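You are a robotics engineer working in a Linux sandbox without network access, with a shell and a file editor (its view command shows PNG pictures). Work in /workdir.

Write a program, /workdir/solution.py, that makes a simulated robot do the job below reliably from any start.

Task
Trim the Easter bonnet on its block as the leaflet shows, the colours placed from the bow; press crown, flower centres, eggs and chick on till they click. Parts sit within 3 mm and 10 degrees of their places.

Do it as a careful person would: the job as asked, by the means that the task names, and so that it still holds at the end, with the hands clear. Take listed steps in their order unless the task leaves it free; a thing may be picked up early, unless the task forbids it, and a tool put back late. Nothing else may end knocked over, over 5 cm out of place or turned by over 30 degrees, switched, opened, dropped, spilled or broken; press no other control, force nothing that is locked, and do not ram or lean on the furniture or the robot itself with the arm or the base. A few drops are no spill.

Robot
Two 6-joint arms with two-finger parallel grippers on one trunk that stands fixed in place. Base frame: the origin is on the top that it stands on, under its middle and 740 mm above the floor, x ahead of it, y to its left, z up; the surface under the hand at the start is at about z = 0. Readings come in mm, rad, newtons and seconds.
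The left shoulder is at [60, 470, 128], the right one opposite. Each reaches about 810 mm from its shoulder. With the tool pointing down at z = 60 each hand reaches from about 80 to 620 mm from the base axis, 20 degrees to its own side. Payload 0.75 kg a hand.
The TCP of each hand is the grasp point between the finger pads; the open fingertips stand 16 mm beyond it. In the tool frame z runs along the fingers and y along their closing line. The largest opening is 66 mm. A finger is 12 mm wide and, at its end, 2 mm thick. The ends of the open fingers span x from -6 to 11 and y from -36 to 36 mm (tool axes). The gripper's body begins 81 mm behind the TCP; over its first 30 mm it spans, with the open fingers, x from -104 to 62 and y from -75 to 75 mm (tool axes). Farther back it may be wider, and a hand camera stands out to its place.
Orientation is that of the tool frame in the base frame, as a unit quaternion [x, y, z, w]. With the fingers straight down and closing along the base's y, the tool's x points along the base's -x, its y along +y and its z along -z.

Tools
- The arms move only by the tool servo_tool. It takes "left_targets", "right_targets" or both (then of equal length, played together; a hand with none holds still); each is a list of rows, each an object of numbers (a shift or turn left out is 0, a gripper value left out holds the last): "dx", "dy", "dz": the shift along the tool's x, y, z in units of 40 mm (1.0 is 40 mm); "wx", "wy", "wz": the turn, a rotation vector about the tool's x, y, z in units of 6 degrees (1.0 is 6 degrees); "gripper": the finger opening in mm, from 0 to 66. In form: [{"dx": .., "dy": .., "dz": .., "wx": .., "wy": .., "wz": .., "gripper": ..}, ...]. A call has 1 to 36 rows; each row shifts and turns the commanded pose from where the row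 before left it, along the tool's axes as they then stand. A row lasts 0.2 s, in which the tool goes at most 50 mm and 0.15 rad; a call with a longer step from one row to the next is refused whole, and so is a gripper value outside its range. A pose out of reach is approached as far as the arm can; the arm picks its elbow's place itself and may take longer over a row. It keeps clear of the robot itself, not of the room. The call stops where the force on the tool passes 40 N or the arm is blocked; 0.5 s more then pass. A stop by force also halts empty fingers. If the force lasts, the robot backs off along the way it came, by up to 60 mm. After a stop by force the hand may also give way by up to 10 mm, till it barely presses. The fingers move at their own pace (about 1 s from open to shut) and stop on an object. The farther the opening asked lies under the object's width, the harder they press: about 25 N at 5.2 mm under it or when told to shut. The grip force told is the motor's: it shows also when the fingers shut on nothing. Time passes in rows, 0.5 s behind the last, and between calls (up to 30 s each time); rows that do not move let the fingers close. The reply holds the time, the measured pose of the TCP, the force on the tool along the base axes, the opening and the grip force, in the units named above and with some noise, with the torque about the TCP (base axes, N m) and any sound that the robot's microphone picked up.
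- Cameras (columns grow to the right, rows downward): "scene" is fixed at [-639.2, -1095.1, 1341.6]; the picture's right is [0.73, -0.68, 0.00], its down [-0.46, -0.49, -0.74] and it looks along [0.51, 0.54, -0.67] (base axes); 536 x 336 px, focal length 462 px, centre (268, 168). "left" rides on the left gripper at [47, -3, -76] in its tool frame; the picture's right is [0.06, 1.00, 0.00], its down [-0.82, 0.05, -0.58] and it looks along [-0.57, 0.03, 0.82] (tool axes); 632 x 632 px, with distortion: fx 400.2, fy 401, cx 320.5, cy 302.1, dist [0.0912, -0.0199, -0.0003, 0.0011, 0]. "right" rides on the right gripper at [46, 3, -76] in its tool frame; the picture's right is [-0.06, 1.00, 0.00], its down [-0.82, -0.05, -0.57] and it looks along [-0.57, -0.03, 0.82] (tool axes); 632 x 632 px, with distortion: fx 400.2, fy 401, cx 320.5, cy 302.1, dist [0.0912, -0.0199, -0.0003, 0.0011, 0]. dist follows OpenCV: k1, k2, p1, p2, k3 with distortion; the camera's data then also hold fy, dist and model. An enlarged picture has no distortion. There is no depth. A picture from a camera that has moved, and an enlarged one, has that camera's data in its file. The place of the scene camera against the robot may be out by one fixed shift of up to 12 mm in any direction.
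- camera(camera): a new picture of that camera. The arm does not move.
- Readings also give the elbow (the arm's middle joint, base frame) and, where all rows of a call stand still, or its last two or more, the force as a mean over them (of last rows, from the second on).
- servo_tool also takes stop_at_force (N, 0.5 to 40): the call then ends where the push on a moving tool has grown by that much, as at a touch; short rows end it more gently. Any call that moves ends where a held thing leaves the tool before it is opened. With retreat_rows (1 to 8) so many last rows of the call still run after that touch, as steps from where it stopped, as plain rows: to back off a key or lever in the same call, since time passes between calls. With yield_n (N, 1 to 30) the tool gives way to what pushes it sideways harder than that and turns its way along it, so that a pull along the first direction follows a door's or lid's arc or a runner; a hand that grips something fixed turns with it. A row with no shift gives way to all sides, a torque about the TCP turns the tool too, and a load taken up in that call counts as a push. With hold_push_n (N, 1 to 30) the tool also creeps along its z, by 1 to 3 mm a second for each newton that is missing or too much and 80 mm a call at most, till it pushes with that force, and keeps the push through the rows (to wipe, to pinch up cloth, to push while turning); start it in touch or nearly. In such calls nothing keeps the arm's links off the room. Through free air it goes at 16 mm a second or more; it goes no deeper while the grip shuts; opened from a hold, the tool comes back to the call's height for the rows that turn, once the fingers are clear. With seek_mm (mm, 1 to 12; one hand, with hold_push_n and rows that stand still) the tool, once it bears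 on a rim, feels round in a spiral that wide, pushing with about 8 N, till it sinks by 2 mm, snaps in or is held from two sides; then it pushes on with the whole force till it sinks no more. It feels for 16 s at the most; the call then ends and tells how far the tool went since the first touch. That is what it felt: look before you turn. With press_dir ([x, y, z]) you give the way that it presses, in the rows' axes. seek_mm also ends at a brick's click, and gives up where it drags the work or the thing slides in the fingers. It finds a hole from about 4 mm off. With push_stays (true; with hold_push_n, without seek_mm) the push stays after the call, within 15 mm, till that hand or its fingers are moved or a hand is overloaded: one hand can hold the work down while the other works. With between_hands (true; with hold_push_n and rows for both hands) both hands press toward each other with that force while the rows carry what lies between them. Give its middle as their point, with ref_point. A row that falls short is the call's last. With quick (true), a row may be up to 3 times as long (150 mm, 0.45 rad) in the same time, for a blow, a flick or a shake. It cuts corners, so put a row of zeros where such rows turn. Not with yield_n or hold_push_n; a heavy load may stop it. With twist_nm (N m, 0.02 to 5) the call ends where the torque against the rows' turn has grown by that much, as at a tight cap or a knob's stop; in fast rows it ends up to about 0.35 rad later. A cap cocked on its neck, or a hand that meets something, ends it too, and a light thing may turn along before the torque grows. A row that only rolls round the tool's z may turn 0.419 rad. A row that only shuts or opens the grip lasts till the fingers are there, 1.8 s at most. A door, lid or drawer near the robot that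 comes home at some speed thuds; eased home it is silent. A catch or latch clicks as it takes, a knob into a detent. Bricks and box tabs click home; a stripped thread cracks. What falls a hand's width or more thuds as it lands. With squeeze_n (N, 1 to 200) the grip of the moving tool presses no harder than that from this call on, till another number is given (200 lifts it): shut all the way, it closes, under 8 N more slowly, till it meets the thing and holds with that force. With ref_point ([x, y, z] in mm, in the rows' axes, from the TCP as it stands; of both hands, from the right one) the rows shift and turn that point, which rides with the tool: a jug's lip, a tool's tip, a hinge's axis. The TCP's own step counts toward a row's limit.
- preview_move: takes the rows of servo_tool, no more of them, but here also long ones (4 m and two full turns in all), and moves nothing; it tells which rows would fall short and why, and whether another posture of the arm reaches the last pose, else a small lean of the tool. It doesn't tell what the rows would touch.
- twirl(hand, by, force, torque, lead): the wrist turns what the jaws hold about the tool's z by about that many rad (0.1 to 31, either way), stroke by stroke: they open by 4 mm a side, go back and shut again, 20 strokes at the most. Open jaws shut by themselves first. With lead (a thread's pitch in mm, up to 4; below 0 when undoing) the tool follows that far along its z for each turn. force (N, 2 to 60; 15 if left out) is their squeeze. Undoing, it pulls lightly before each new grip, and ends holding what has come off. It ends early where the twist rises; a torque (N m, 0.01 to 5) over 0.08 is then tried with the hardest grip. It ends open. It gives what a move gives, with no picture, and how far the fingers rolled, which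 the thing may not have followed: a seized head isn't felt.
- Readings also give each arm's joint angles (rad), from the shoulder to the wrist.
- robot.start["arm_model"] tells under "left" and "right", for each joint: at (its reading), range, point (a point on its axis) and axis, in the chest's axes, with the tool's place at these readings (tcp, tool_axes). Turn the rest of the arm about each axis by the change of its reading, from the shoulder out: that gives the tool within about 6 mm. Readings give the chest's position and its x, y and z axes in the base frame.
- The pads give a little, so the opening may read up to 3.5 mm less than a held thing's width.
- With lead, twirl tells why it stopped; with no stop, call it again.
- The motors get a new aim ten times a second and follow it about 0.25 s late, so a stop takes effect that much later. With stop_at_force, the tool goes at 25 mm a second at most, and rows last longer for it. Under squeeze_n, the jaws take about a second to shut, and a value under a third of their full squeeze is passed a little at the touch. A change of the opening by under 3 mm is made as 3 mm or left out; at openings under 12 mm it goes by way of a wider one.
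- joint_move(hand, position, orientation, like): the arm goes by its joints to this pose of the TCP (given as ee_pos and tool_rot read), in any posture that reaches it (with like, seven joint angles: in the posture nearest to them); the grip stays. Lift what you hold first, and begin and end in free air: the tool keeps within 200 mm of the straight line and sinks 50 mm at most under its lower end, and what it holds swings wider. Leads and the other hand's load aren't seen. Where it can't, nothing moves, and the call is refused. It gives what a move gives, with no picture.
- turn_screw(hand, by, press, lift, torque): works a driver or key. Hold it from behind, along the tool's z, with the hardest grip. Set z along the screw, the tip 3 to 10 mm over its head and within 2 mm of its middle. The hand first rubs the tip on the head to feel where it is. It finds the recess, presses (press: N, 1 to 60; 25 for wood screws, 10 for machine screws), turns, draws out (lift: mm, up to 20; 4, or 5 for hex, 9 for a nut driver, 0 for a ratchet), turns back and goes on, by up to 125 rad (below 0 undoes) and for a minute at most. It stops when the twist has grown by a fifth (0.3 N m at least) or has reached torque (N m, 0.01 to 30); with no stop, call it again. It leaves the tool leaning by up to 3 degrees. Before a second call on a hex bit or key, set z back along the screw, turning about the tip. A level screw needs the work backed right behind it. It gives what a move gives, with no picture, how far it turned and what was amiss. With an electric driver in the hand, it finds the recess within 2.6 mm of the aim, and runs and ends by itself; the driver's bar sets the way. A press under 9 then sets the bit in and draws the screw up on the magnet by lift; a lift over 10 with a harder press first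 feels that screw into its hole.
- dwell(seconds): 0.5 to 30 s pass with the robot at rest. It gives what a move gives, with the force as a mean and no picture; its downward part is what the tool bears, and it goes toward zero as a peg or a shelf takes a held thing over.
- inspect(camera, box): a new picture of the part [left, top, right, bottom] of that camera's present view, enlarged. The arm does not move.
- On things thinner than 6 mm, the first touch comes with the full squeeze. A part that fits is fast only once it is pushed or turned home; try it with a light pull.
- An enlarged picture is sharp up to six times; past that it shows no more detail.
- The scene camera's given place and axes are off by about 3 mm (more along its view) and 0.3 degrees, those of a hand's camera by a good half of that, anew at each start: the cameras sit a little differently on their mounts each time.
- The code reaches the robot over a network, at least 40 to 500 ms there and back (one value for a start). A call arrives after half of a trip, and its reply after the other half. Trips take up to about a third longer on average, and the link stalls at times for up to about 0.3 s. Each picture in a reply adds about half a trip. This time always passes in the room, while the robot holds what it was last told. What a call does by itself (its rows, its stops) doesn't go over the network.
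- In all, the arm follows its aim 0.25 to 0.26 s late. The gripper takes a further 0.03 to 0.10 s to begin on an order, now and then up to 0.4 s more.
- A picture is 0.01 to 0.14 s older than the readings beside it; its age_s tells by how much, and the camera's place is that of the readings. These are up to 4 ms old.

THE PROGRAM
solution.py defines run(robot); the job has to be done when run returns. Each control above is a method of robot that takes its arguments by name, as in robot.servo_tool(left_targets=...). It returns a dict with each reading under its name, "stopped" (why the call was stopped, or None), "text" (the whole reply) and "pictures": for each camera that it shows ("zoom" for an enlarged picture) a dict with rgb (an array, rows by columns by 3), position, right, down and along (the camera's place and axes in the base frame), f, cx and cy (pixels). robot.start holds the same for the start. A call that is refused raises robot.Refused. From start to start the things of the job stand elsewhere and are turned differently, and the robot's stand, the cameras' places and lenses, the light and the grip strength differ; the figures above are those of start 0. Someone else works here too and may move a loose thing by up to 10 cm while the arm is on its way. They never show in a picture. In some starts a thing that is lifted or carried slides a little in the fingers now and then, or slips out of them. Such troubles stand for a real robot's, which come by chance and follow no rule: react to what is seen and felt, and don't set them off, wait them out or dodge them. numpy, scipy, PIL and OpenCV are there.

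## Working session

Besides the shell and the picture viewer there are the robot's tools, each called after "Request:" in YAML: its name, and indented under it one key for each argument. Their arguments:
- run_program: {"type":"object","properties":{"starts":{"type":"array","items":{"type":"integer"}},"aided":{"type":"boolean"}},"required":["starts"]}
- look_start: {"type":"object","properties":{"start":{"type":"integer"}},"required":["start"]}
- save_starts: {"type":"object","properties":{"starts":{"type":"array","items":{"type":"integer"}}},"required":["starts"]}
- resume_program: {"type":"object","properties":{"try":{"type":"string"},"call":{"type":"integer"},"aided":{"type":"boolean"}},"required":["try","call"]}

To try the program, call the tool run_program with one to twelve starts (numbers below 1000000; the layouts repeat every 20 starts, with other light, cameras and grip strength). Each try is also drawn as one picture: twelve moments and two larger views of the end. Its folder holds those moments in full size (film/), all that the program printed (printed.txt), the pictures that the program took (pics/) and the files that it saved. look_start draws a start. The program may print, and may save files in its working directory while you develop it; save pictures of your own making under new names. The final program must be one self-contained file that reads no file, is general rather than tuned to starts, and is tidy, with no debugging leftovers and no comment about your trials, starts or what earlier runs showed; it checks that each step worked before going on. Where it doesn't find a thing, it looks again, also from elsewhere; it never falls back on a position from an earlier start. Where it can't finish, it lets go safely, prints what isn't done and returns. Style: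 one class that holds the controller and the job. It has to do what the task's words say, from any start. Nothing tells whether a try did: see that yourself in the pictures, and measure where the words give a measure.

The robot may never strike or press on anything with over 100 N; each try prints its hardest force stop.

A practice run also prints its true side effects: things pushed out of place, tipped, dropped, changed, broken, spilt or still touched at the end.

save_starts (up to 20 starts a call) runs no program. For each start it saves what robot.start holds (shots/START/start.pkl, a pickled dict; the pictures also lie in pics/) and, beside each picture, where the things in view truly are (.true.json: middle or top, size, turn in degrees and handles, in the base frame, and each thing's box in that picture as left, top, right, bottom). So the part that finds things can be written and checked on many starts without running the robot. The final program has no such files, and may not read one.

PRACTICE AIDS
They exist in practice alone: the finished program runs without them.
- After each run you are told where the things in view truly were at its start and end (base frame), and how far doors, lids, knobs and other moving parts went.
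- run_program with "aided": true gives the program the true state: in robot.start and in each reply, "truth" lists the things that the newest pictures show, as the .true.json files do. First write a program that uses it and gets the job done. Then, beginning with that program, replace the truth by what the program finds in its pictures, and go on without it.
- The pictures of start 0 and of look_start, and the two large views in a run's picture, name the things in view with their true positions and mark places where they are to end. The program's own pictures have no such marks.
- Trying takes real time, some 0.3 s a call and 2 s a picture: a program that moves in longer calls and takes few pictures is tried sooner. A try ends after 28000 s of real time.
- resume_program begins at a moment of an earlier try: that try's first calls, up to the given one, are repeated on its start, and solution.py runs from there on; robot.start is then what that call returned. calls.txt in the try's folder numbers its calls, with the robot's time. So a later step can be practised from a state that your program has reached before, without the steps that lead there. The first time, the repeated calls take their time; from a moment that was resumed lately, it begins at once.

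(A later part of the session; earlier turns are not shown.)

```bash
cd /workdir && cat src/65_handle.py
```

```text
    # ------------------------------------------------------------ handling

    def pick(self, thing, move):
        """Look at the part from close by and take hold of it. False if it wasn't as expected."""
        def grip_on_it():
            return most_like(grips(thing.kind, thing.frame)[0], move.tool)

        self.use(move.hand)
        tool, lift = move.tool, UP * (move.tool[2, 3] - grip_on_it()[2, 3])
        above = UP * (np.max(posts_of(thing)[:1 if thing.kind == "crown" else None, 3]) + 6 - carry(tool, FINGERTIP[None])[0, 2])
        self.travel(self.near(shifted(tool, UP * (110 if thing.kind == "brim" else HOVER))), astride(move.width))
        for stage in range(4):
            if not self.refit(thing):
                return False
            aimed, tool = tool, shifted(grip_on_it(), lift)
            if norm(gap(tool, move.tool)[:3]) > 12:
                return False
            if stage and norm(gap(tool, aimed)[:2]) < 1:
                break
            self.settle(shifted(tool, above), tolerance=0.7)
        left = self.alight(tool, 2.5 * upturned(thing.kind, thing.frame))
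        if left > 3 + (len(self.failed) > 1) or not self.refit(thing):
            self.note("not down", left)
            return False
        self.grip(SOFT.get(thing.kind, 0) * move.width)
        self.note("gripped", thing.kind, left, self.opening[self.hand], self.reply[self.hand + "_finger_force"], gap(self.tool(), tool)[:3])
        if not (0.6 if thing.kind in SOFT else 0.85) * move.width - 2 < self.opening[self.hand] < move.width + 4:
            self.set_fingers(astride(move.width), 2)
            return False
        self.held, thing.hold, thing.hold_quality, thing.width = thing, inv(self.tool()) @ thing.frame, 0.7, move.width
        thing.hold[1, 3] -= middle(thing.kind, thing.hold)[1]
        self.clicked = False
        return True

    def nudge(self, thing, stroke):
        """Push a part that can't be gripped where it lies."""
        start, end = stroke.ends
        self.failed.append((stroke.hand, start))
        self.use(stroke.hand)
        self.travel(self.near(shifted(start, UP * HOVER)))
        self.grip()
        self.settle(shifted(start, UP * 25), tolerance=1.5)
        thing.known = ROUGH
        if self.lower(start) < 5:
            thing.frame = shifted(thing.frame, 0.5 * gap(end, start)[:3])
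            self.glide(end, 4, may_stop=True)
            self.glide(start, 8)
        self.rise(HOVER)

    def spread(self, opening):
        """Open the fingers that far. False if something holds them back."""
        self.set_fingers(opening, 2)
        return self.opening[self.hand] > min(opening, WIDEST) - 2

    def let_go(self, seated):
        """Open the fingers a little and draw them off upward; where they jam in the flower around, let go from higher up."""
        self.relax()
        thing, self.held, start = self.held, None, self.tool()
        thing.frame, thing.known = start @ thing.hold, ROUGH
        nested = seated and thing.kind in ("large", "small", "centre")
        opening = max(self.opening[self.hand] + 4.5, thing.width + 3.5)
        for lift in (3, 6, 9, 0):
            if self.spread(opening) and nested:
                self.rise(12, 4)
                nested = not self.spread(opening + 8)
            if not nested or not lift:
                break
            self.note("JAMMED", self.opening[self.hand], opening)
            self.glide(start, 4)
            self.grip()
            self.glide(shifted(start, UP * lift))
        self.rise(start[2, 3] + (HOVER if seated else 35) - self.tool()[2, 3], 7)

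    def put(self, goal):
        """Set the held part down on the table."""
        thing = self.held
        self.travel(self.near(shifted(goal, UP * 25) @ inv(thing.hold)))
        if thing.known == SURE:
            self.check_hold(self.look())
        tool = goal @ inv(thing.hold)
        if lean_of(tool) > MAX_LEAN + 0.1:
            return
        self.settle(shifted(tool, UP * 8), tolerance=5)
        left = self.lower(tool, 1.)
        self.note("put", left, gap(self.tool() @ thing.hold, goal) * [1, 1, 1, 57, 57, 57])
        steady = thing.known == SURE and left < 3 and tilt(goal) < 0.01 and thing.kind != "chick"
        self.let_go(seated=False)
        if steady:
            thing.frame, thing.known = standing([*thing.frame[:2, 3], 0], heading(thing.frame[:3, 0])), SURE

    def set_down(self):
        """Lay the held part on the table, however it sits in the fingers."""
        thing, spots = self.held, self.free_spots(self.held)
        tools = pose(spots + UP * 60, downward(heading(spots - SHOULDER[self.hand])))
        tool = tools[np.argmin(self.effort(self.hand, tools, WIDEST, self.room()))]
        fall = min(levels(thing.kind, tool @ thing.hold).min(), carry(tool, FINGERTIP[None])[0, 2] - 3)
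        self.put(shifted(tool @ thing.hold, -UP * fall))

    def sighting(self, tool, point):
        """The tool's pose, shifted sideways so that its camera sees the point past what it holds."""
        camera, ray = (tool @ self.mounts[self.hand])[:3, 3], tool[:3, 2] - 0.1 * tool[:3, 0]
        return shifted(tool, point - camera - ray * (point[2] - camera[2]) / ray[2])

    def slip_on(self, step, goal):
        """Bring the held part over its pin or post and lower it to its seat. False if it doesn't get there."""
        thing, (height, tip, _) = self.held, SEATS[self.held.kind]
        on_brim, clear, views = thing.kind != "brim", tip - height, []
        misses = sum(norm((tool @ thing.hold - goal)[:3, 3]) < 8 for _, tool in self.failed)
        aside = spin(2, 2.4 * misses)[:, 0] * np.clip(misses - 1, 0, 1.5)

        def seat(lift):
            return shifted(self.seat(step, goal), UP * lift + aside * (lift > 0))

        def over(lift):
            return seat(lift) @ inv(thing.hold)

        for stage in range(2):
            if stage:
                self.travel(self.near(over(clear + 20)))
                self.glide(over(clear + 10))
            else:
                tools = [over(clear + lift) for lift in np.arange(max(23, CROWN_PIN_TOP + 9 - tip), 100, 8)]
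                outlooks = np.array([self.near(self.sighting(tool, seat(clear)[:3, 3]) if on_brim else tool) for tool in tools])
                self.travel(outlooks[np.argmax(np.minimum(self.headroom(outlooks), 12))])
            views.append(self.look())
            self.check_hold(views[-1])
            if on_brim and not self.check_bonnet(views) and stage:
                self.the("block").known = ROUGH
                return False
            if lean_of(over(0)) > SEAT_LEAN + 0.15:
                return False
        self.check_below(views[0], step)
        self.settle(over(clear + 5), thing.hold[:3, 3])
        self.failed.append((self.hand, over(0)))
        self.lower(over(clear - 8))
        self.check_hold(self.look())
        off = gap(self.tool() @ thing.hold, seat(clear - 8))
        self.note("entered", off * [1, 1, 1, 57, 57, 57], self.reply[self.hand + "_force"])
        if off[2] < 4 and norm(off[3:5]) < 0.15:
            left = self.lower(over(0), 1.5) if thing.kind != "chick" else 0
            self.note("lowered", left, gap(self.tool(), over(0)) * [1, 1, 1, 57, 57, 57], self.reply[self.hand + "_force"])
            if left < 3.5 or self.clicked:
                self.failed.pop()
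                return True
        self.rise(over(clear + 15)[2, 3] - self.tool()[2, 3], 5)
        if not on_brim:
            self.the("block").known = ROUGH
        return False

    def press(self, sideways):
        """Push straight down, harder and harder, till there is a click; give up if the hand slides off sideways by that much."""
        start, hand = self.tool(), self.hand
        q, aim = self.q[hand], joints(hand, self.command[hand])
        levers = links(hand, q + np.eye(6) / 1000)[0][:, 2, 3] - links(hand, q)[0][2, 3]
        for force in range(3, 40, 3):
            moved = gap(self.tool(), start)
            if self.clicked or self.reply[hand + "_force"][2] > 32 or moved[2] < -10 or norm(moved[:2]) > sideways:
                break
            if not self.play(links(hand, aim + force * SAG * levers)[0][None], may_stop=True):
                break
            self.note("press", gap(self.tool(), start)[:3], self.reply[self.hand + "_force"])

    def tap(self, thing, step):
        """Press the part on its pin home with the fingertips. True if it clicked."""
        point, opening = CLICKING[thing.kind]
        rots = downward(np.arange(24)[:, None] * np.pi / 12, LEANS[[0, 1, 3]]).reshape(-1, 3, 3)

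        def tools():
            return pose(carry(thing.frame, point[None]) - rots @ FINGERTIP, rots)

        room = self.room(thing, *self.stack(step))
        costs = [self.effort(hand, tools(), opening, room) + 10 * lean_of(tools()) ** 2 + (hand != self.hand) for hand in HANDS]
        side, k = np.unravel_index(np.argmin(costs), np.shape(costs))
        self.failed.append((HANDS[side], tools()[k]))
        self.use(HANDS[side])
        self.travel(self.near(shifted(tools()[k], UP * HOVER)))
        self.refit(thing)
        self.set_fingers(opening, 2, squeeze_n=200)
        self.settle(shifted(tools()[k], UP * 5), tolerance=0.7)
        self.lower(tools()[k], 1.)
        self.press(5)
        self.relax()
        self.rise(35)
        return self.clicked

    # ------------------------------------------------------------ the steps

    def undone(self):
        return [step for step in STEPS if all(thing.step != step for thing in self.things)] + self.checks

    def tick_off(self, thing, step):
        thing.frame, thing.step, thing.known = self.seat(step, thing.frame), step, SURE
        self.failed, self.clicked = [], False
        if thing.kind == "brim":
            self.the("block").known = ROUGH
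        self.note("DONE", step)

    def next_part(self, step):
        """The part to deal with next: a lost one, one astray by the bonnet, else the step's own or what lies in that."""
        block = self.the("block").frame[:3, 3]
        loose = [thing for thing in self.things if not thing.step and thing.kind != "block"]
        own = [thing for thing in loose if thing.sort == step[0]]
        urgent = [thing for thing in loose if thing.known == LOST
                  and (thing.sort == step[0] or 3 * thing.sweeps <= len(self.failed))]
        urgent += [thing for thing in loose if thing.known != LOST and thing.kind != "brim"
                   and norm((middle(thing.kind, thing.frame) - block)[:2]) < 95 + SHAPES[thing.kind].radius]
        thing = urgent[0] if urgent else own[0] if len(own) == 1 else min(own, key=lambda thing: self.plan(thing, step).cost)
        return next((other for other in loose if LOST not in (thing.known, other.known) and rides(other, thing)), thing)

    def fetch(self, step):
        """With empty hands, do what the step calls for next: look for its part, press it home, free it or pick it up."""
        thing = self.next_part(step)
        if thing.known != SURE:
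            return self.locate(thing)
        if thing.sort == step[0] and self.in_place(thing, step):
            if thing.kind not in CLICKING or self.clicked or any(self.tap(thing, step) for _ in range(2)):
                return self.tick_off(thing, step)
        move = self.plan(thing, step)
        self.note("move", step, thing.sort, move.cost, *([move.hand, move.seating, lean_of(move.tool) / DEG, tilt(move.goal) / DEG] if move.cost < np.inf else []), middle(thing.kind, thing.frame), tilt(thing.frame) / DEG)
        thing.misses += 1
        if (move.cost > 90 or thing.misses % 5 == 0) and (stroke := self.plan_nudge(thing)).cost < max(move.cost, 60):
            return self.nudge(thing, stroke)
        if move.cost == np.inf:
            thing.known = ROUGH
            raise RuntimeError(f"the {thing.sort[1]} {thing.kind} can't be reached")
        self.failed.append((move.hand, move.tool))
        if self.pick(thing, move):
            self.rise(30)
            self.check_hold(self.look())
            self.failed.pop()
            thing.misses = 0
        else:
            thing.known = ROUGH
            self.rise(35)

    def deliver(self, step):
        """Seat the held part, or put it down where it can be taken better."""
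        thing = self.held
        move = self.plan(thing, step) if thing.known == SURE == self.the("block").known else None
        if move is None or move.cost == np.inf:
            self.set_down()
        elif not move.seating:
            self.put(move.goal)
        elif self.slip_on(step, move.goal):
            if thing.kind in CLICKING and thing.kind != "chick" and not self.clicked:
                self.grip()
                self.press(3)
            self.let_go(seated=True)
            if self.clicked if thing.kind in CLICKING else thing.kind == "brim" or self.check_seat(thing, step):
                self.tick_off(thing, step)

    def straighten(self, step):
        """Look the finished flower over, and turn back the lowest of its layers that has been twisted."""
        stack = self.stack(step)[::-1]
        view = self.look_at(stack[0].frame[:3, 3], 180, wish=-UP)
        if not self.check_bonnet([view]):
            self.the("block").known = ROUGH
            return
        twisted = [(thing, back) for thing in stack if abs(back := self.twist(view, thing)) > 7 * DEG]
        if not twisted:
            self.checks, self.failed = self.checks[1:], []
            return
        thing, back = twisted[-1]
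        move = self.best_move(thing, thing.frame, self.seat(thing.step, thing.frame)[None], 0, self.room(*stack), True)
        if move.cost == np.inf:
            raise RuntimeError(f"the {thing.sort[1]} {thing.kind} can't be reached")
        self.failed.append((move.hand, move.tool))
        if self.pick(thing, move):
            self.glide(thing.frame @ pose(rot=spin(2, back)) @ inv(thing.frame) @ self.tool(), 6)
            self.let_go(seated=True)
        else:
            self.rise(35)

    def advance(self):
        """Take the next action toward the first step that isn't done."""
        step = self.undone()[0]
        if self.held:
            self.deliver(step)
        elif self.the("block").known != SURE:
            self.review()
        elif step in self.checks:
            self.straighten(step)
        else:
            self.fetch(step)

    def withdraw(self):
        """Put down what is held, and bring the hand up out of the way."""
        if self.held:
            self.set_down()
        self.travel(lookout(self.hand, *HOME), WIDEST)

    def recover(self):
        """After a mishap, feel whether the part is still in the fingers, and draw the hand up."""
        thing = self.held
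        if thing and (self.clicked or thing.step):
            self.let_go(seated=True)
        elif thing:
            self.set_fingers(0, 8)
            if self.opening[self.hand] < 0.4 * thing.width:
                self.held, thing.frame, thing.known = None, self.tool() @ thing.hold, LOST
                self.set_fingers(astride(thing.width, 4), 2)
        if self.leeway(self.q[self.hand]) < 0:
            self.sink(-50, 10, may_stop=True)
        elif self.tool()[2, 3] < 200:
            self.rise(30)
        if self.held and thing.known == SURE:
            self.check_hold(self.look())

    def attempt(self, action):
        """Carry out the action, after recovering from an earlier mishap. False if there is a new one."""
        try:
            if self.mishap:
                self.mishap = None
                self.recover()
            action()
        except MISHAPS + (self.robot.Refused,) as mishap:
            self.note("MISHAP", mishap, self.held and self.held.sort, self.tool()[:3, 3])
            self.mishap = str(mishap) or "an error"
        return not self.mishap

    def work(self):
        """Go through the steps till all are done or one has had all its tries; at the end the hands are empty and clear."""
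        if any(self.attempt(self.survey) for _ in range(3)):
            spent = Counter()
            while (steps := self.undone()) and spent[steps[0]] < (PATIENCE if steps[0] in STEPS else 12):
                spent[steps[0]] += 1 if self.attempt(self.advance) else 3
            any(self.attempt(self.withdraw) for _ in range(5))
        if self.mishap:
            print("Stopped:", self.mishap)
        for (kind, colour), _ in self.undone():
            print(f"Not done: the {colour} {kind} isn't in its place.")


def run(robot):
    Milliner(robot).work()
```

```bash
cd /workdir && cat src/50_job.py && cat src/60_plan.py && cat devjob.py && cat mkfinal.py
```

```text
# ---------------------------------------------------------------- the job

# The leaflet's steps: the part, and the angle of its pin counter-clockwise from the bow (None: in the middle).
STEMS, PEGS = (80, 200, 320), (20, 140, 260)
STEPS = [(("brim", "straw"), None), (("crown", "straw"), None), (("band", "lilac"), None),
         *((("leaf", "green"), angle) for angle in STEMS),
         *((("large", colour), angle) for colour, angle in zip(("pink", "lilac", "purple"), STEMS)),
         *((("small", colour), angle) for colour, angle in zip(("purple", "white", "pink"), STEMS)),
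         *((("centre", "gold"), angle) for angle in STEMS),
         *((("egg", colour), angle) for colour, angle in zip(("blue", "orange", "lime"), PEGS)),
         (("nest", "brown"), None), (("chick", "gold"), None)]
# For each part: the height of its seat over the brim's underside, that of the tip it slips over, and its turn from the bow.
SEATS = {"brim": (0, 27.5, 0), "crown": (DECK, 27.5, 0), "band": (DECK, DECK + CROWN_TOP, 0),
         "leaf": (3.3, STEM_TOP, 30), "large": (6.4, STEM_TOP, 0), "small": (9.3, STEM_TOP, 30),
         "centre": (11.7, STEM_TOP, 0), "egg": (DECK, PEG_TOP, 0),
         "nest": (38.3, DECK + CROWN_PIN_TOP, 0), "chick": (41, DECK + CROWN_PIN_TOP, 0)}
# The parts that click home: the point where fingertips can press them, and how far apart the fingers are for that.
CLICKING = {"crown": (UP * CROWN_TOP, 28), "centre": (UP * 24, 0), "egg": (UP * 33.9, 0), "chick": (HEAD + UP * 9.4, 0)}
PATIENCE = 70    # actions that one step may take
MISHAPS = (RuntimeError, ValueError, cv2.error)
BRIM_SLACK = [5, 5, 1, 0.006, 0.006, 0.1]
# Places to look from: bearing and distance from the shoulder, height, and the tool's lean, roll and sideways lean.
HOME = (10, 300, 300, 0, 0, 0)
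LOOKOUTS = [(10, 300, 310, -8, 0, 0), (35, 290, 310, -8, 0, 0), (60, 300, 300, -10, 30, 10), (85, 330, 290, -5, -30, -10),
            (85, 460, 230, 0, 60, 0), (65, 480, 220, 0, -70, 20), (50, 420, 260, -5, -110, 0), (45, 380, 250, -10, 70, -25),
            (20, 350, 280, -5, 120, 0), (10, 330, 300, 0, 90, 0), (10, 400, 260, -5, 60, 0), (40, 460, 260, 25, 0, 0)]
RUN_IN = 11.
ROW_UNITS = np.repeat([40, 6 * DEG], 3)
SAG = np.array([0, -2.65, -2.5, -12, -12, 0]) / 1000     # how far each joint's aim has to lead it for each N m of weight,
STICK = np.array([4.8, 2.5, 7.2, 1.8, 1.8, 4]) / 1000       # how far to overcome its friction,
DRAG = np.array([0, 1.3, 0, 0, 0, 0]) / 1000            # and how much that grows with the weight


def lookout(hand, bearing, distance, height, lean, roll, side):
    """Joint angles for a place to look from; the left arm's are mirrored."""
    bearing, roll, side = np.array([bearing, roll, side]) * DEG * (-1 if hand == "left" else 1)
    rot = spin(2, bearing) @ spin(0, side) @ downward(0, lean * DEG) @ spin(2, roll)
    return joints(hand, pose(SHOULDER[hand] * [1, 1, 0] + spin(2, bearing) @ [distance, 0, height], rot))


def read_tool(reply, hand):
    return pose(reply[hand + "_ee_pos"], Rotation.from_quat(reply[hand + "_tool_rot"]).as_matrix())


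def seat_of(step, brim):
    (kind, _), angle = step
    height, _, twist = SEATS[kind]
    place = spin(2, (angle or 0) * DEG) @ [ORBIT * (angle is not None), 0, height]
    return brim @ standing(place, twist * DEG)


class Milliner:
    """Drives both arms and trims the bonnet."""

    def __init__(self, robot):
        self.robot = robot
        self.q, self.command, self.opening, self.given_mounts, self.tables = {}, {}, {}, {}, {}
        self.errors = {hand: np.zeros(len(ERROR_SPREAD)) for hand in HANDS}
        self.things, self.failed, self.heights, self.field, self.wall = [], [], None, None, np.inf
        self.checks = [(("flower", colour), angle) for (kind, colour), angle in STEPS if kind == "large"]
        self.adrift = set()     # the hands whose aim isn't known exactly since a stop
        self.hand, self.held, self.clicked, self.mishap = "left", None, False, None
        self.read(robot.start)
        for hand in HANDS:
            self.command[hand] = read_tool(robot.start, hand)
            self.given_mounts[hand] = inv(self.command[hand]) @ given_frame(robot.start["pictures"][hand])
        self.mounts = dict(self.given_mounts)

    def note(self, *words):
        pass

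    def show(self, *words):
        pass

    # ------------------------------------------------------------ moving

    def listen(self, reply):
        for sound in re.findall("snap|click|pop", str(reply.get("heard"))):
            self.clicked = sound != "pop"

    def read(self, reply):
        self.reply = reply
        self.listen(reply)
        for hand in HANDS:
            self.q[hand] = joints(hand, read_tool(reply, hand))
            self.opening[hand] = reply[hand + "_grip_width"]

    def tool(self):
        return true_tool(self.hand, self.q[self.hand], self.errors[self.hand])

    def solve(self, tools, hand=None):
        return true_joints(hand or self.hand, tools, self.errors[hand or self.hand])

    def leeway(self, q, hand=None):
        """Below zero, these joint angles are out of reach."""
        return leeway(hand or self.hand, q, self.wall)

    def near(self, tool):
        """Joint angles for that pose, with the tool leaning outward as much as it takes to reach it."""
        axis = np.cross(tool[:3, 3] - SHOULDER[self.hand], UP)
        q = self.solve(np.array([nudged(tool, np.r_[0, 0, 0, axis / norm(axis) * lean * DEG]) for lean in range(0, 30, 3)]))
        return q[np.argmax(np.minimum(self.leeway(q), 0.04))]

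    def play(self, aims, opening=None, may_stop=False, **options):
        """Send the working arm's aim through these poses, one a row. False if it was stopped, where that may be."""
        hand, ends, aims = self.hand, [self.command[self.hand], *aims], []
        for start, end in zip(ends, ends[1:]):
            step = gap(end, start)
            aims += [*between(start, end, 2 + int(max(norm(step[:3]) / 45, norm(step[3:]) / 0.14)))[1:]]
        for first in range(0, len(aims), 36):
            rows, command = [], self.command[hand]
            for tool in aims[first:first + 36]:
                step = gap(inv(command) @ tool, pose())
                step = np.r_[step[:3].round(1), step[3:].round(3)]
                command = command @ nudged(pose(), step)
                rows.append(dict(zip(("dx", "dy", "dz", "wx", "wy", "wz"), (step / ROW_UNITS).tolist())))
            if opening is not None:
                rows[0]["gripper"] = float(np.clip(opening, 0, WIDEST))
            self.read(self.robot.servo_tool(**{hand + "_targets": rows}, **options))
            self.command[hand] = links(hand, self.q[hand])[0] if self.reply["stopped"] else command
            if self.reply["stopped"] or "out of reach" in self.reply["text"]:
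                self.adrift.add(hand)
            if self.reply["stopped"] and not may_stop:
                raise RuntimeError(self.reply["stopped"])
            if self.reply["stopped"]:
                return False
        return True

    def follow(self, path, pace, opening=None, **options):
        """Move along a joint path at that many mm a row, leading the soft joints by what weight and friction take."""
        if self.leeway(path).min() < -0.1:
            raise RuntimeError("the way is out of reach")
        walked = np.r_[0, np.cumsum(strides(self.hand, path))]
        ease = 0.3 * (walked[-1] > 2 * pace)
        count = int(np.ceil(walked[-1] / pace * (1 + ease)))
        shares = np.arange(1, count + 1) / count
        shares = shares - ease * np.sin(2 * np.pi * shares) / (2 * np.pi)
        rows = np.array([np.interp(shares * walked[-1], walked, joint) for joint in path.T]).T
        ways = np.clip(np.diff(rows, axis=0, prepend=path[:1]) * count / 0.001, -1, 1)
        rows, ways = np.vstack([rows, rows[-1], rows[-1], rows[-1]]), np.vstack([ways, ways[-1], ways[-1], np.zeros(6)])
        weight = gravity(self.hand, rows)
        return self.play(links(self.hand, rows + SAG * weight + ways * (STICK + DRAG * np.abs(weight)))[0], opening, **options)

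    def glide(self, tool, pace=10., opening=None, **options):
        """Move the TCP straight to that pose."""
        return self.follow(self.solve(between(self.tool(), tool)), pace, opening, **options)

    def shift(self, steps, **options):
        """Shift the aim by these steps, one a row, without turning it; the joints then trail it steadily."""
        return self.play(shifted(self.command[self.hand], np.cumsum(steps, 0)), **options)

    def sink(self, depth, pace=2.5, **options):
        count = int(np.ceil(abs(depth) / pace))
        return self.shift([-UP * depth / count] * count, **options)

    def lower(self, tool, beyond=0.):
        """Sink to the height of that pose or till something is in the way. How much is left to go."""
        left = self.tool()[2, 3] - tool[2, 3]
        for limit in (np.inf, 3, 3, 3):
            depth = min(left + beyond, limit)
            if depth < 0.8:
                break
            self.sink(depth)
            before, left = left, self.tool()[2, 3] - tool[2, 3]
            if before - left < 0.25 * depth:
                break
        return left

    def relax(self):
        self.glide(self.tool(), may_stop=True)

    def alight(self, tool, beyond=0.):
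        """Lower the hand to that pose and let it rest; again if the joints have stuck or slipped. How much is left to go."""
        for _ in range(3):
            if self.tool()[2, 3] < tool[2, 3]:
                self.note("TOO LOW", self.tool()[2, 3] - tool[2, 3])
                self.sink(-10)
            left = self.lower(tool, beyond)
            self.relax()
            if left > 3 or -2 - beyond < self.tool()[2, 3] - tool[2, 3] < 2:
                break
        return left

    def settle(self, tool, point=FINGERTIP, tolerance=0.5):
        """Come down to that pose from above, and again with a better aim till that point of the tool is in its place."""
        self.glide(shifted(tool, UP * RUN_IN))
        q, arm = self.q[self.hand], (tool[:3, 3] - SHOULDER[self.hand]) * [1, 1, 0]
        trail = gap(*links(self.hand, q + np.outer([1, 0], STICK * [0, 1, 1, 0, -1, 0]))[0])[:3]
        self.shift([(trail - UP * RUN_IN) / 5] * 5)
        for attempt in range(7):
            off = (carry(tool, point[None]) - carry(self.tool(), point[None]))[0]
            if norm(off * [1, 1, 0.25]) < tolerance * (1 + attempt / 10):
                break
            swing = np.cross(UP, arm)
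            swing *= STICK[0] * np.clip(swing @ off / norm(arm) / 0.4, -1, 1)
            descent = np.outer([0.3, 0.25, 0.2, 0.15, 0.1], -UP * RUN_IN)
            self.shift([UP * RUN_IN + 0.8 * off + swing, 0 * UP, 0 * UP, -swing, *descent])
        self.note("settled", attempt, off)

    def rise(self, height, pace=8.):
        self.follow(np.array([self.near(shifted(self.tool(), UP * lift)) for lift in np.linspace(0, height, 6)]), pace)

    def set_fingers(self, opening, rows=1, **options):
        return self.play(self.command[self.hand][None].repeat(rows, 0), opening, True, **options)

    def grip(self, width=0.):
        """Shut the fingers hard, or with just the force that pinches a soft part to that width."""
        for force in (1, 1.5, 2, 2.5, 3, 4, 5) if width else [200]:
            self.set_fingers(0, 6 if width else 2, squeeze_n=force)
            if width and self.opening[self.hand] <= width:
                break

    def room(self, *ignored, hollow=False, give=4.5):
        """All that is in the way but these things, and how far fingers may crowd it; if hollow, it's free under the brim."""
        posts = [np.zeros((0, 5))]
        for thing in self.things:
            if thing.known != LOST and all(thing is not other for other in (*ignored, self.held)):
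                posts.append(posts_of(thing))
                if hollow and thing.step and thing.kind == "brim":
                    posts[-1][0, 3:] = BLOCK_TOP + 3, BLOCK_TOP - 9
        return SimpleNamespace(field=self.field, posts=np.vstack(posts), give=give)

    def headroom(self, path, opening=0.):
        """How far the hand and what it holds stay off all things, at each of these joint angles."""
        balls = hand_balls(max(opening, self.opening[self.hand]))
        if self.held:
            points = carry(self.held.hold, part_points(self.held.kind))
            balls = np.vstack([balls, np.c_[points, np.zeros(len(points))]])
        return leeway_in(self.room(), true_tool(self.hand, path, self.errors[self.hand]), balls)

    def route(self, goal, opening):
        """The best joint path to these joint angles: lifted and drawn in to clear the room; a held part goes up first."""
        hand = self.hand
        ends = np.array([self.q[hand], goal])
        tools, best = true_tool(hand, ends, self.errors[hand]), (np.inf, None)
        inward = (SHOULDER[hand] - tools[:, :3, 3]) * [1, 1, 0]
        for level, pull in ((level, pull) for level in (0, 60, 85, 110, 140, 180, 240) for pull in (0, 0.1, 0.25)):
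            lifted = shifted(tools, np.maximum(level - tools[:, 2, 3:], 0) * UP + pull * inward)
            corners = np.vstack([ends[0], self.solve(lifted) if level or pull else ends, ends[1]])
            if np.isnan(corners).any():
                continue
            path = np.vstack([np.linspace(a, b, n, endpoint=False) for a, b, n in zip(corners, corners[1:], (8, 50, 8))] + [goal])
            free, steps = self.headroom(path, opening), strides(hand, path)
            walked = np.r_[0, np.cumsum(steps)]
            wanted = np.minimum(14, np.minimum(free[0] + 0.3 * walked, free[-1] + 0.3 * (walked[-1] - walked)))
            cost = walked[-1] + 40 * max(0, np.max(wanted - free)) ** 2
            cost += 5 * max(0, tools[1, 2, 3] - max(level, tools[0, 2, 3])) * bool(self.held)
            cost += 1e7 * max(0, min(0, self.leeway(ends).min()) - 0.01 - self.leeway(path).min())
            best = min(best, (cost, path), key=lambda pair: pair[0])
        self.note("route", round(best[0]), round(strides(hand, best[1]).sum()))
        return best[1]

    def travel(self, goal, opening=None):
        """Go to these joint angles, clear of all things."""
        if self.leeway(goal) < -0.05:
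            raise RuntimeError("the place is out of reach")
        if self.hand in self.adrift:
            self.jump(self.q[self.hand] if self.leeway(self.q[self.hand]) > -0.1 else lookout(self.hand, *HOME))
        self.follow(self.route(goal, opening or 0), 20 if self.held else 26, opening)
        if norm(links(self.hand, goal)[0][:3, 3] - self.reply[self.hand + "_ee_pos"]) > 40:
            self.adrift.add(self.hand)
            raise RuntimeError("the arm didn't get there")
        q = self.q[self.hand]
        if norm(gap(self.command[self.hand], links(self.hand, q + SAG * gravity(self.hand, q))[0])[:3]) > 6:
            self.note("DRIFT", gap(self.command[self.hand], links(self.hand, q + SAG * gravity(self.hand, q))[0])[:3])
< truncated lines 266-309 >
...     for self.hand in HANDS[::-1]:
            self.jump(lookout(self.hand, *HOME))
        views = []
        for self.hand in HANDS:
            pictures = []
            for place in [*LOOKOUTS, HOME]:
                self.follow(np.linspace(self.q[self.hand], lookout(self.hand, *place), 20), 26)
                pictures += [self.picture()] if place != HOME else []
            self.tables[self.hand] = table_colour(pictures)
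            own = [self.view_of(self.hand, picture) for picture in pictures]
            self.mounts[self.hand] = mount_by_fingers(own, self.mounts[self.hand], WIDEST)
            views += [self.place_view(view) for view in own]
        plain = [sort for sort in COUNT if sort[0] not in ROLLING]
        for doubt, sorts in ((1., [sort for sort in plain if sort[0] in ("block", "brim", "large", "leaf")]), (0.2, plain)):
            sightings = [found for view in views for found in spot(view, sorts, doubt)]
            sure = [found for found in sightings if found.quality > 0.6 and found.bare > 0.4 and found.shown > 0.45]
            self.errors = calibrate(sure, self.mounts, self.errors)
            local = [inv(found.view.frame) @ found.frame for found in sightings]
            views = [self.place_view(view) for view in views]
            for found, frame in zip(sightings, local):
                found.frame = found.view.frame @ frame
        sightings += [found for view in views for found in spot(view, [sort for sort in COUNT if sort[0] in ROLLING])]
        self.things = gather(sightings, views)
        self.heights, self.wall = chart_room(views, [thing for thing in self.things if thing.known != LOST])
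        self.field = distance_field(self.heights)

    def the(self, kind):
        return next(thing for thing in self.things if thing.kind == kind)

    def without(self, view, things):
        """The picture with these things blotted out."""
        view = altered(view)
        for thing in things:
            hide(view, SHAPES[thing.kind], view.tool @ thing.hold if thing is self.held else thing.frame, 4)
        return view

    # ------------------------------------------------------------ planning

    def effort(self, hand, tools, openings, room):
        """What it costs the hand to work at these poses: near its limits, leaning, close to things or where it has failed."""
        cost, able = np.full(len(tools), np.inf), np.flatnonzero(lean_of(tools) < MAX_LEAN)
        openings = np.broadcast_to(openings, len(tools))[able]
        spare = np.minimum(*(self.leeway(self.solve(shifted(tools[able], UP * lift), hand), hand) for lift in (0, HOVER + 10)))
        for opening in np.unique(openings[spare > 0.04]):
            mine = (spare > 0.04) & (openings == opening)
            chosen = tools[able[mine]]
            free = leeway_in(room, chosen, hand_balls(opening))
            crowding = np.where(free > -room.give, 5 * np.exp(-free / 2), np.inf)
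            cost[able[mine]] = 0.4 / spare[mine] + 3 * lean_of(chosen) ** 2 + crowding
        for tool in (tool for which, tool in self.failed if which == hand):
            cost += 5 * np.exp(-(norm(tools[:, :3, 3] - tool[:3, 3]) / 20) ** 2 - (angle_between(tools, tool) / 0.4) ** 2)
        return cost

    def room_for(self, thing, hollow=False):
        """All that is in the way of taking the part: not what lies in it, nor the flowers that it lies in."""
        nested = (other for other in self.things if rides(thing, other) or rides(other, thing))
        return self.room(thing, *nested, hollow=hollow, give=4.5 + min(thing.misses, 6))

    def takings(self, thing, frame):
        """For each hand, the grips on the part in that pose, its width in them and their cost; of a held part, its hold."""
        if thing is self.held and frame is thing.frame:
            return {self.hand: ((frame @ inv(thing.hold))[None], np.array([thing.width]), np.zeros(1))}
        tools, widths = grips(thing.kind, frame)
        room, options = self.room_for(thing), {}
        lifts = np.array([0, 3, 6] if frame is thing.frame and tilt(frame) > 0.5 else [0])
        end_on = (np.abs((tools[:, :3, 2] - 0.47 * tools[:, :3, 0]) @ frame[:3, 2]) > 0.95) * (tilt(frame) > 1)
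        for hand in HANDS:
            costs = np.array([self.effort(hand, shifted(tools, UP * lift), astride(widths), room) + lift ** 2 / 3
                              for lift in lifts])
            cost = costs.min(0) + 2 * end_on + 0.3 * (hand != self.hand)
            options[hand] = shifted(tools, np.outer(lifts[costs.argmin(0)], UP)), widths, cost
        return options

    def best_move(self, thing, frame, goals, onward, room, seating=False):
        """The cheapest way to take the part from that pose and put it at one of the goals, each with its onward cost."""
        best = SimpleNamespace(cost=np.inf)
        for hand, (tools, widths, taking) in self.takings(thing, frame).items():
            able = np.flatnonzero(taking < best.cost)
            puts = goals[:, None] @ inv(frame) @ tools[able]
            cost = self.effort(hand, puts.reshape(-1, 4, 4), np.tile(astride(widths[able], 5), len(goals)), room)
            cost = cost.reshape(puts.shape[:2]) + taking[able] + np.reshape(onward, (-1, 1))
            cost += 0.1 * np.arccos(np.clip(np.sum(puts[..., :3, 1] * tools[able, :3, 1], -1), -1, 1))
            if seating:
                cost += np.where(lean_of(puts) < SEAT_LEAN + 0.1 * bool(self.held), 10 * lean_of(puts) ** 2, np.inf)
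            if cost.size and cost.min() < best.cost:
                goal, k = np.unravel_index(cost.argmin(), cost.shape)
                best = SimpleNamespace(cost=cost.min(), hand=hand, tool=tools[able[k]], width=widths[able[k]], goal=goals[goal],
                                       seating=seating)
        return best

    def free_spots(self, thing, count=7):
        """Open places on the table, away from the bonnet but near to it and to the part."""
        spots = np.array([[x, y, 0.] for x in range(110, 480, 15) for y in range(-330, 560, 15)])
        room, block = self.room(thing), self.the("block").frame[:3, 3]
        free = np.minimum(clearance(room, spots[:, None]), norm(spots - block) - 105)
        score = np.minimum(free, 75) - 0.07 * (norm(spots - block) + norm(spots - thing.frame[:3, 3]))
        chosen = []
        for k in np.argsort(-score):
            if free[k] >= min(SHAPES[thing.kind].radius + 12, free.max()) and all(norm(spots[k] - spot) > 90 for spot in chosen):
                chosen.append(spots[k])
        return np.array(chosen[:count])

    def stack(self, step):
        """The cups that are on this step's pin, from the bottom up."""
        cups = [thing for thing in self.things if thing.step and thing.step[1] == step[1] and thing.kind in (*CUPS, "nest")]
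        return sorted(cups, key=lambda thing: thing.frame[2, 3])

    def seat(self, step, like=None):
        """Where the step's part belongs; of the poses that are right, the one most like the given one."""
        brim = self.the("brim")
        frame = seat_of(step, brim.frame if brim.step else pose(self.the("block").frame[:3, 3] + UP * BLOCK_TOP))
        return frame if like is None else most_like(variants(step[0][0], frame), like)

    def plan(self, thing, step):
        """The part's next move: to its seat if it is due, else upright onto the table, else to lie better than it does."""
        kind, due = thing.kind, thing.sort == step[0]
        step = next(own for own in [step, *STEPS] if own[0] == thing.sort)
        seats, room, seat_room = variants(kind, self.seat(step)), self.room(thing), self.room(thing, *self.stack(step))
        moves = [self.best_move(thing, thing.frame, seats, 0, seat_room, True)] if due else []
        if moves and moves[0].cost < (np.inf if kind == "brim" else 12):
            return moves[0]
        spots, yaws = self.free_spots(thing), np.arange(24) * np.pi / 12
        onward = [6 + min(self.best_move(thing, standing(spot, 0), seats, 0, seat_room, True).cost, 25) for spot in spots]
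        uprights = np.array([standing(spot, yaws) for spot in spots])
        moves.append(self.best_move(thing, thing.frame, uprights.reshape(-1, 4, 4), np.repeat(onward, len(yaws)), room))
        if min(move.cost for move in moves) > 30 and tilt(thing.frame) > 0.5:
            for k in np.argsort(onward)[:3]:
                if kind in ROLLING:
                    goals = tipped(kind, thing.frame, LYING[kind], spots[k], yaws[::2])
                    later = [6 + self.best_move(thing, goal, uprights[k], onward[k], room).cost for goal in goals]
                else:
                    tips = np.linspace(0.4, tilt(thing.frame), 6)
                    tips = np.array([80, 90, 100, 112]) * DEG if upturned(kind, thing.frame) else tips
                    goals = tipped(kind, thing.frame, tips, spots[k], yaws[::2, None]).reshape(-1, 4, 4)
                    later = onward[k] + 10 + 12 * tilt(goals) + 60 * np.maximum(tilt(goals) - np.pi / 2, 0) * (kind in CUPS)
                moves.append(self.best_move(thing, thing.frame, goals, later, room))
        self.note("plan", np.array([move.cost for move in moves]))
        return min(moves, key=lambda move: move.cost)

    def plan_nudge(self, thing):
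        """The cheapest stroke of a hand's shut fingers that pushes the part toward open ground."""
        form, place = SHAPES[thing.kind], middle(thing.kind, thing.frame)
        size, floor = max(form.radius, form.height / 2), max(levels(thing.kind, thing.frame).min(), 0)
        full, solid, hollow = self.room(), self.room_for(thing), self.room_for(thing, True)
        rots = downward(np.arange(12)[:, None] * np.pi / 6, np.array([0, 25, 45]) * DEG).reshape(-1, 3, 3)
        options = []
        for way, (back, ahead) in product(circle(1, 0, 24), ((size + 7, 30), (size + 7, 60), (60, 60))):
            track = place + np.outer(np.linspace(10, ahead, 5), way)
            tight = max(0, min(form.radius, form.height / 2) - 3 - clearance(hollow, track))
            gain = min(clearance(solid, track[-1:]) - size, 25) - 5 * tight
            tips = np.r_[place[:2], floor + 6] + np.outer(np.linspace(-back, ahead - size, 6), way)
            tools = pose(tips[:, None] - rots @ FINGERTIP, rots)
            for hand in HANDS:
                costs = self.effort(hand, tools[1:].reshape(-1, 4, 4), 0, hollow).reshape(5, -1).max(0)
                costs += self.effort(hand, tools[0], 0, full)
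                options.append(SimpleNamespace(cost=costs.min() - gain, hand=hand, ends=tools[[0, -1], costs.argmin()]))
        self.note("nudge", *[(o.cost, place, o.hand, gap(o.ends[1], o.ends[0])[:3], lean_of(o.ends[0]) / DEG) for o in [min(options, key=lambda option: option.cost)]][0])
        return min(options, key=lambda option: option.cost)

import pickle,os,time,glob,traceback
np.set_printoptions(precision=2,suppress=True,linewidth=200)
class Cap(BaseException): pass
class Tap:
    def __init__(s,robot): s.robot=robot;s.n=0;s.start=robot.start;s.time=0;s.truth=None;s.odd=None;s.Refused=robot.Refused;s.cap=1e9;s.t0=time.time();s.real=1e9
    def __getattr__(s,name):
        def call(**kw):
            if s.time>s.cap or time.time()-s.t0>s.real: raise Cap()
            r=getattr(s.robot,name)(**kw);s.n+=1;s.time=r.get('time_s',s.time)
            if r.get('truth'): s.truth=r['truth']
            odd=[l for l in r['text'].split('\n') if l.strip() and 'joints allow' not in l and 'stops so far' not in l and not l.startswith(('left_','right_','time_s','chest','truth'))]
            if odd and name!='camera' and odd!=s.odd: print(f'  [{s.n}] TEXT',str(odd)[:300],[k for k in r if not k.startswith(('left','right','time_s','chest','truth','text','stopped','pictures'))])
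            if name!='camera': s.odd=odd
            return r
        return call
def draw(view,fits,scale=1):
    im=cv2.resize(np.clip(view.rgb[:,:,::-1]/SHADES,0,255).astype(np.uint8),None,fx=scale,fy=scale,interpolation=cv2.INTER_CUBIC)
    for form,frame,*txt in fits:
        P=[outline(view,s,frame)[0] for s in form.solids.values()]+[r[0][facing(view,r,frame)] for r in form.creases]
        for u in project(view,carry(frame,np.vstack(P))): cv2.circle(im,tuple(int(v) for v in np.clip((u+.5)*scale,-999,9999)),0,(0,0,255),-1)
    return im
class Dev(Milliner):
    def __init__(s,robot,ck=None):
        c=Tap(robot)
        if ck:
            s.__dict__.update(pickle.load(open(ck,'rb')));s.robot=c;c.n=s.calls;s.clicked=False;s.field=distance_field(s.heights);patch(s);s.read(robot.start if 'left_ee_pos' in robot.start else s.reply)
        else: super().__init__(c)
    def note(s,*w):
        if w[0]=='route' and w[1]<w[2]+5: return
        if w[0]=='MISHAP':
            s.mishaps=getattr(s,'mishaps',0)+1;w=(*w,'@',' < '.join(f'{f.name}:{f.lineno}' for f in traceback.extract_tb(w[1].__traceback__)[::-1]))
        print(f'[{s.robot.n} {s.robot.time:.0f}s {s.hand[0]}]',*[np.round(x,2) if isinstance(x,(float,np.ndarray)) else x for x in w])
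    def save(s,tag=''):
        s.calls=s.robot.n;d={k:v for k,v in s.__dict__.items() if k not in('robot','field')};d['reply']={k:v for k,v in s.reply.items() if k!='pictures'}
        d['heights']=np.float32(s.heights)
        pickle.dump(d,open(f'ck_{s.calls}.pkl','wb'));s.note('checkpoint',tag)
    def look(s):
        p=s.picture();v=s.place_view(s.view_of(s.hand,p));v.n=s.robot.n
        pickle.dump(dict(pic={k:x for k,x in p.items() if k!='rgb'},png=cv2.imencode('.png',p['rgb'])[1],hand=s.hand,opening=dict(s.opening),things=s.things,held=s.held,truth=s.robot.truth),open(f'v_{v.n}.pkl','wb'))
        return v
    def show(s,view,*fits):
        cv2.imwrite(f'd_{view.n}.jpg',draw(view,[(SHAPES[k] if isinstance(k,str) else k,f) for k,f in fits]),[cv2.IMWRITE_JPEG_QUALITY,92])
    def tick_off(s,thing,step):
        super().tick_off(thing,step);s.save()
def patch(m):
    if not hasattr(m,'failed'): m.failed=[]
    m.held=getattr(m,'held',None);m.mishap=None
    m.adrift=getattr(m,"adrift",set());m.wall=getattr(m,"wall",None) or GRID[0,(m.heights==900).all(0),1].min()
    for t in m.things:
        t.sweeps=getattr(t,"sweeps",0);t.misses=getattr(t,"misses",0)
        if not hasattr(t,'known'): t.known=ROUGH if t.kind in ROLLING else SURE
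    for sort,count in COUNT.items():
        m.things+=[part(sort,pose([300,0,0]),LOST) for _ in range(count-sum(t.sort==sort for t in m.things))]
    if not hasattr(m,'checks'): m.checks=[(("flower",c),a) for (k,c),a in STEPS if k=="large"]
import glob,re,subprocess
text=''.join(open(f).read() for f in sorted(glob.glob('/workdir/src/*.py')))
text=re.sub(r'    def (note|show)\(self, \*words\):\n        pass\n\n','',text)
text=re.sub(r'^ *self\.(note|show)\(.*\n','',text,flags=re.M)
open('/workdir/solution.py','w').write(text)
assert 'self.note' not in text and 'self.show(' not in text
compile(text,'solution.py','exec')
for k,l in enumerate(text.split('\n')):
    if len(l)>130: print(k+1,len(l),l)
print(len(text.split('\n')),'lines')
```

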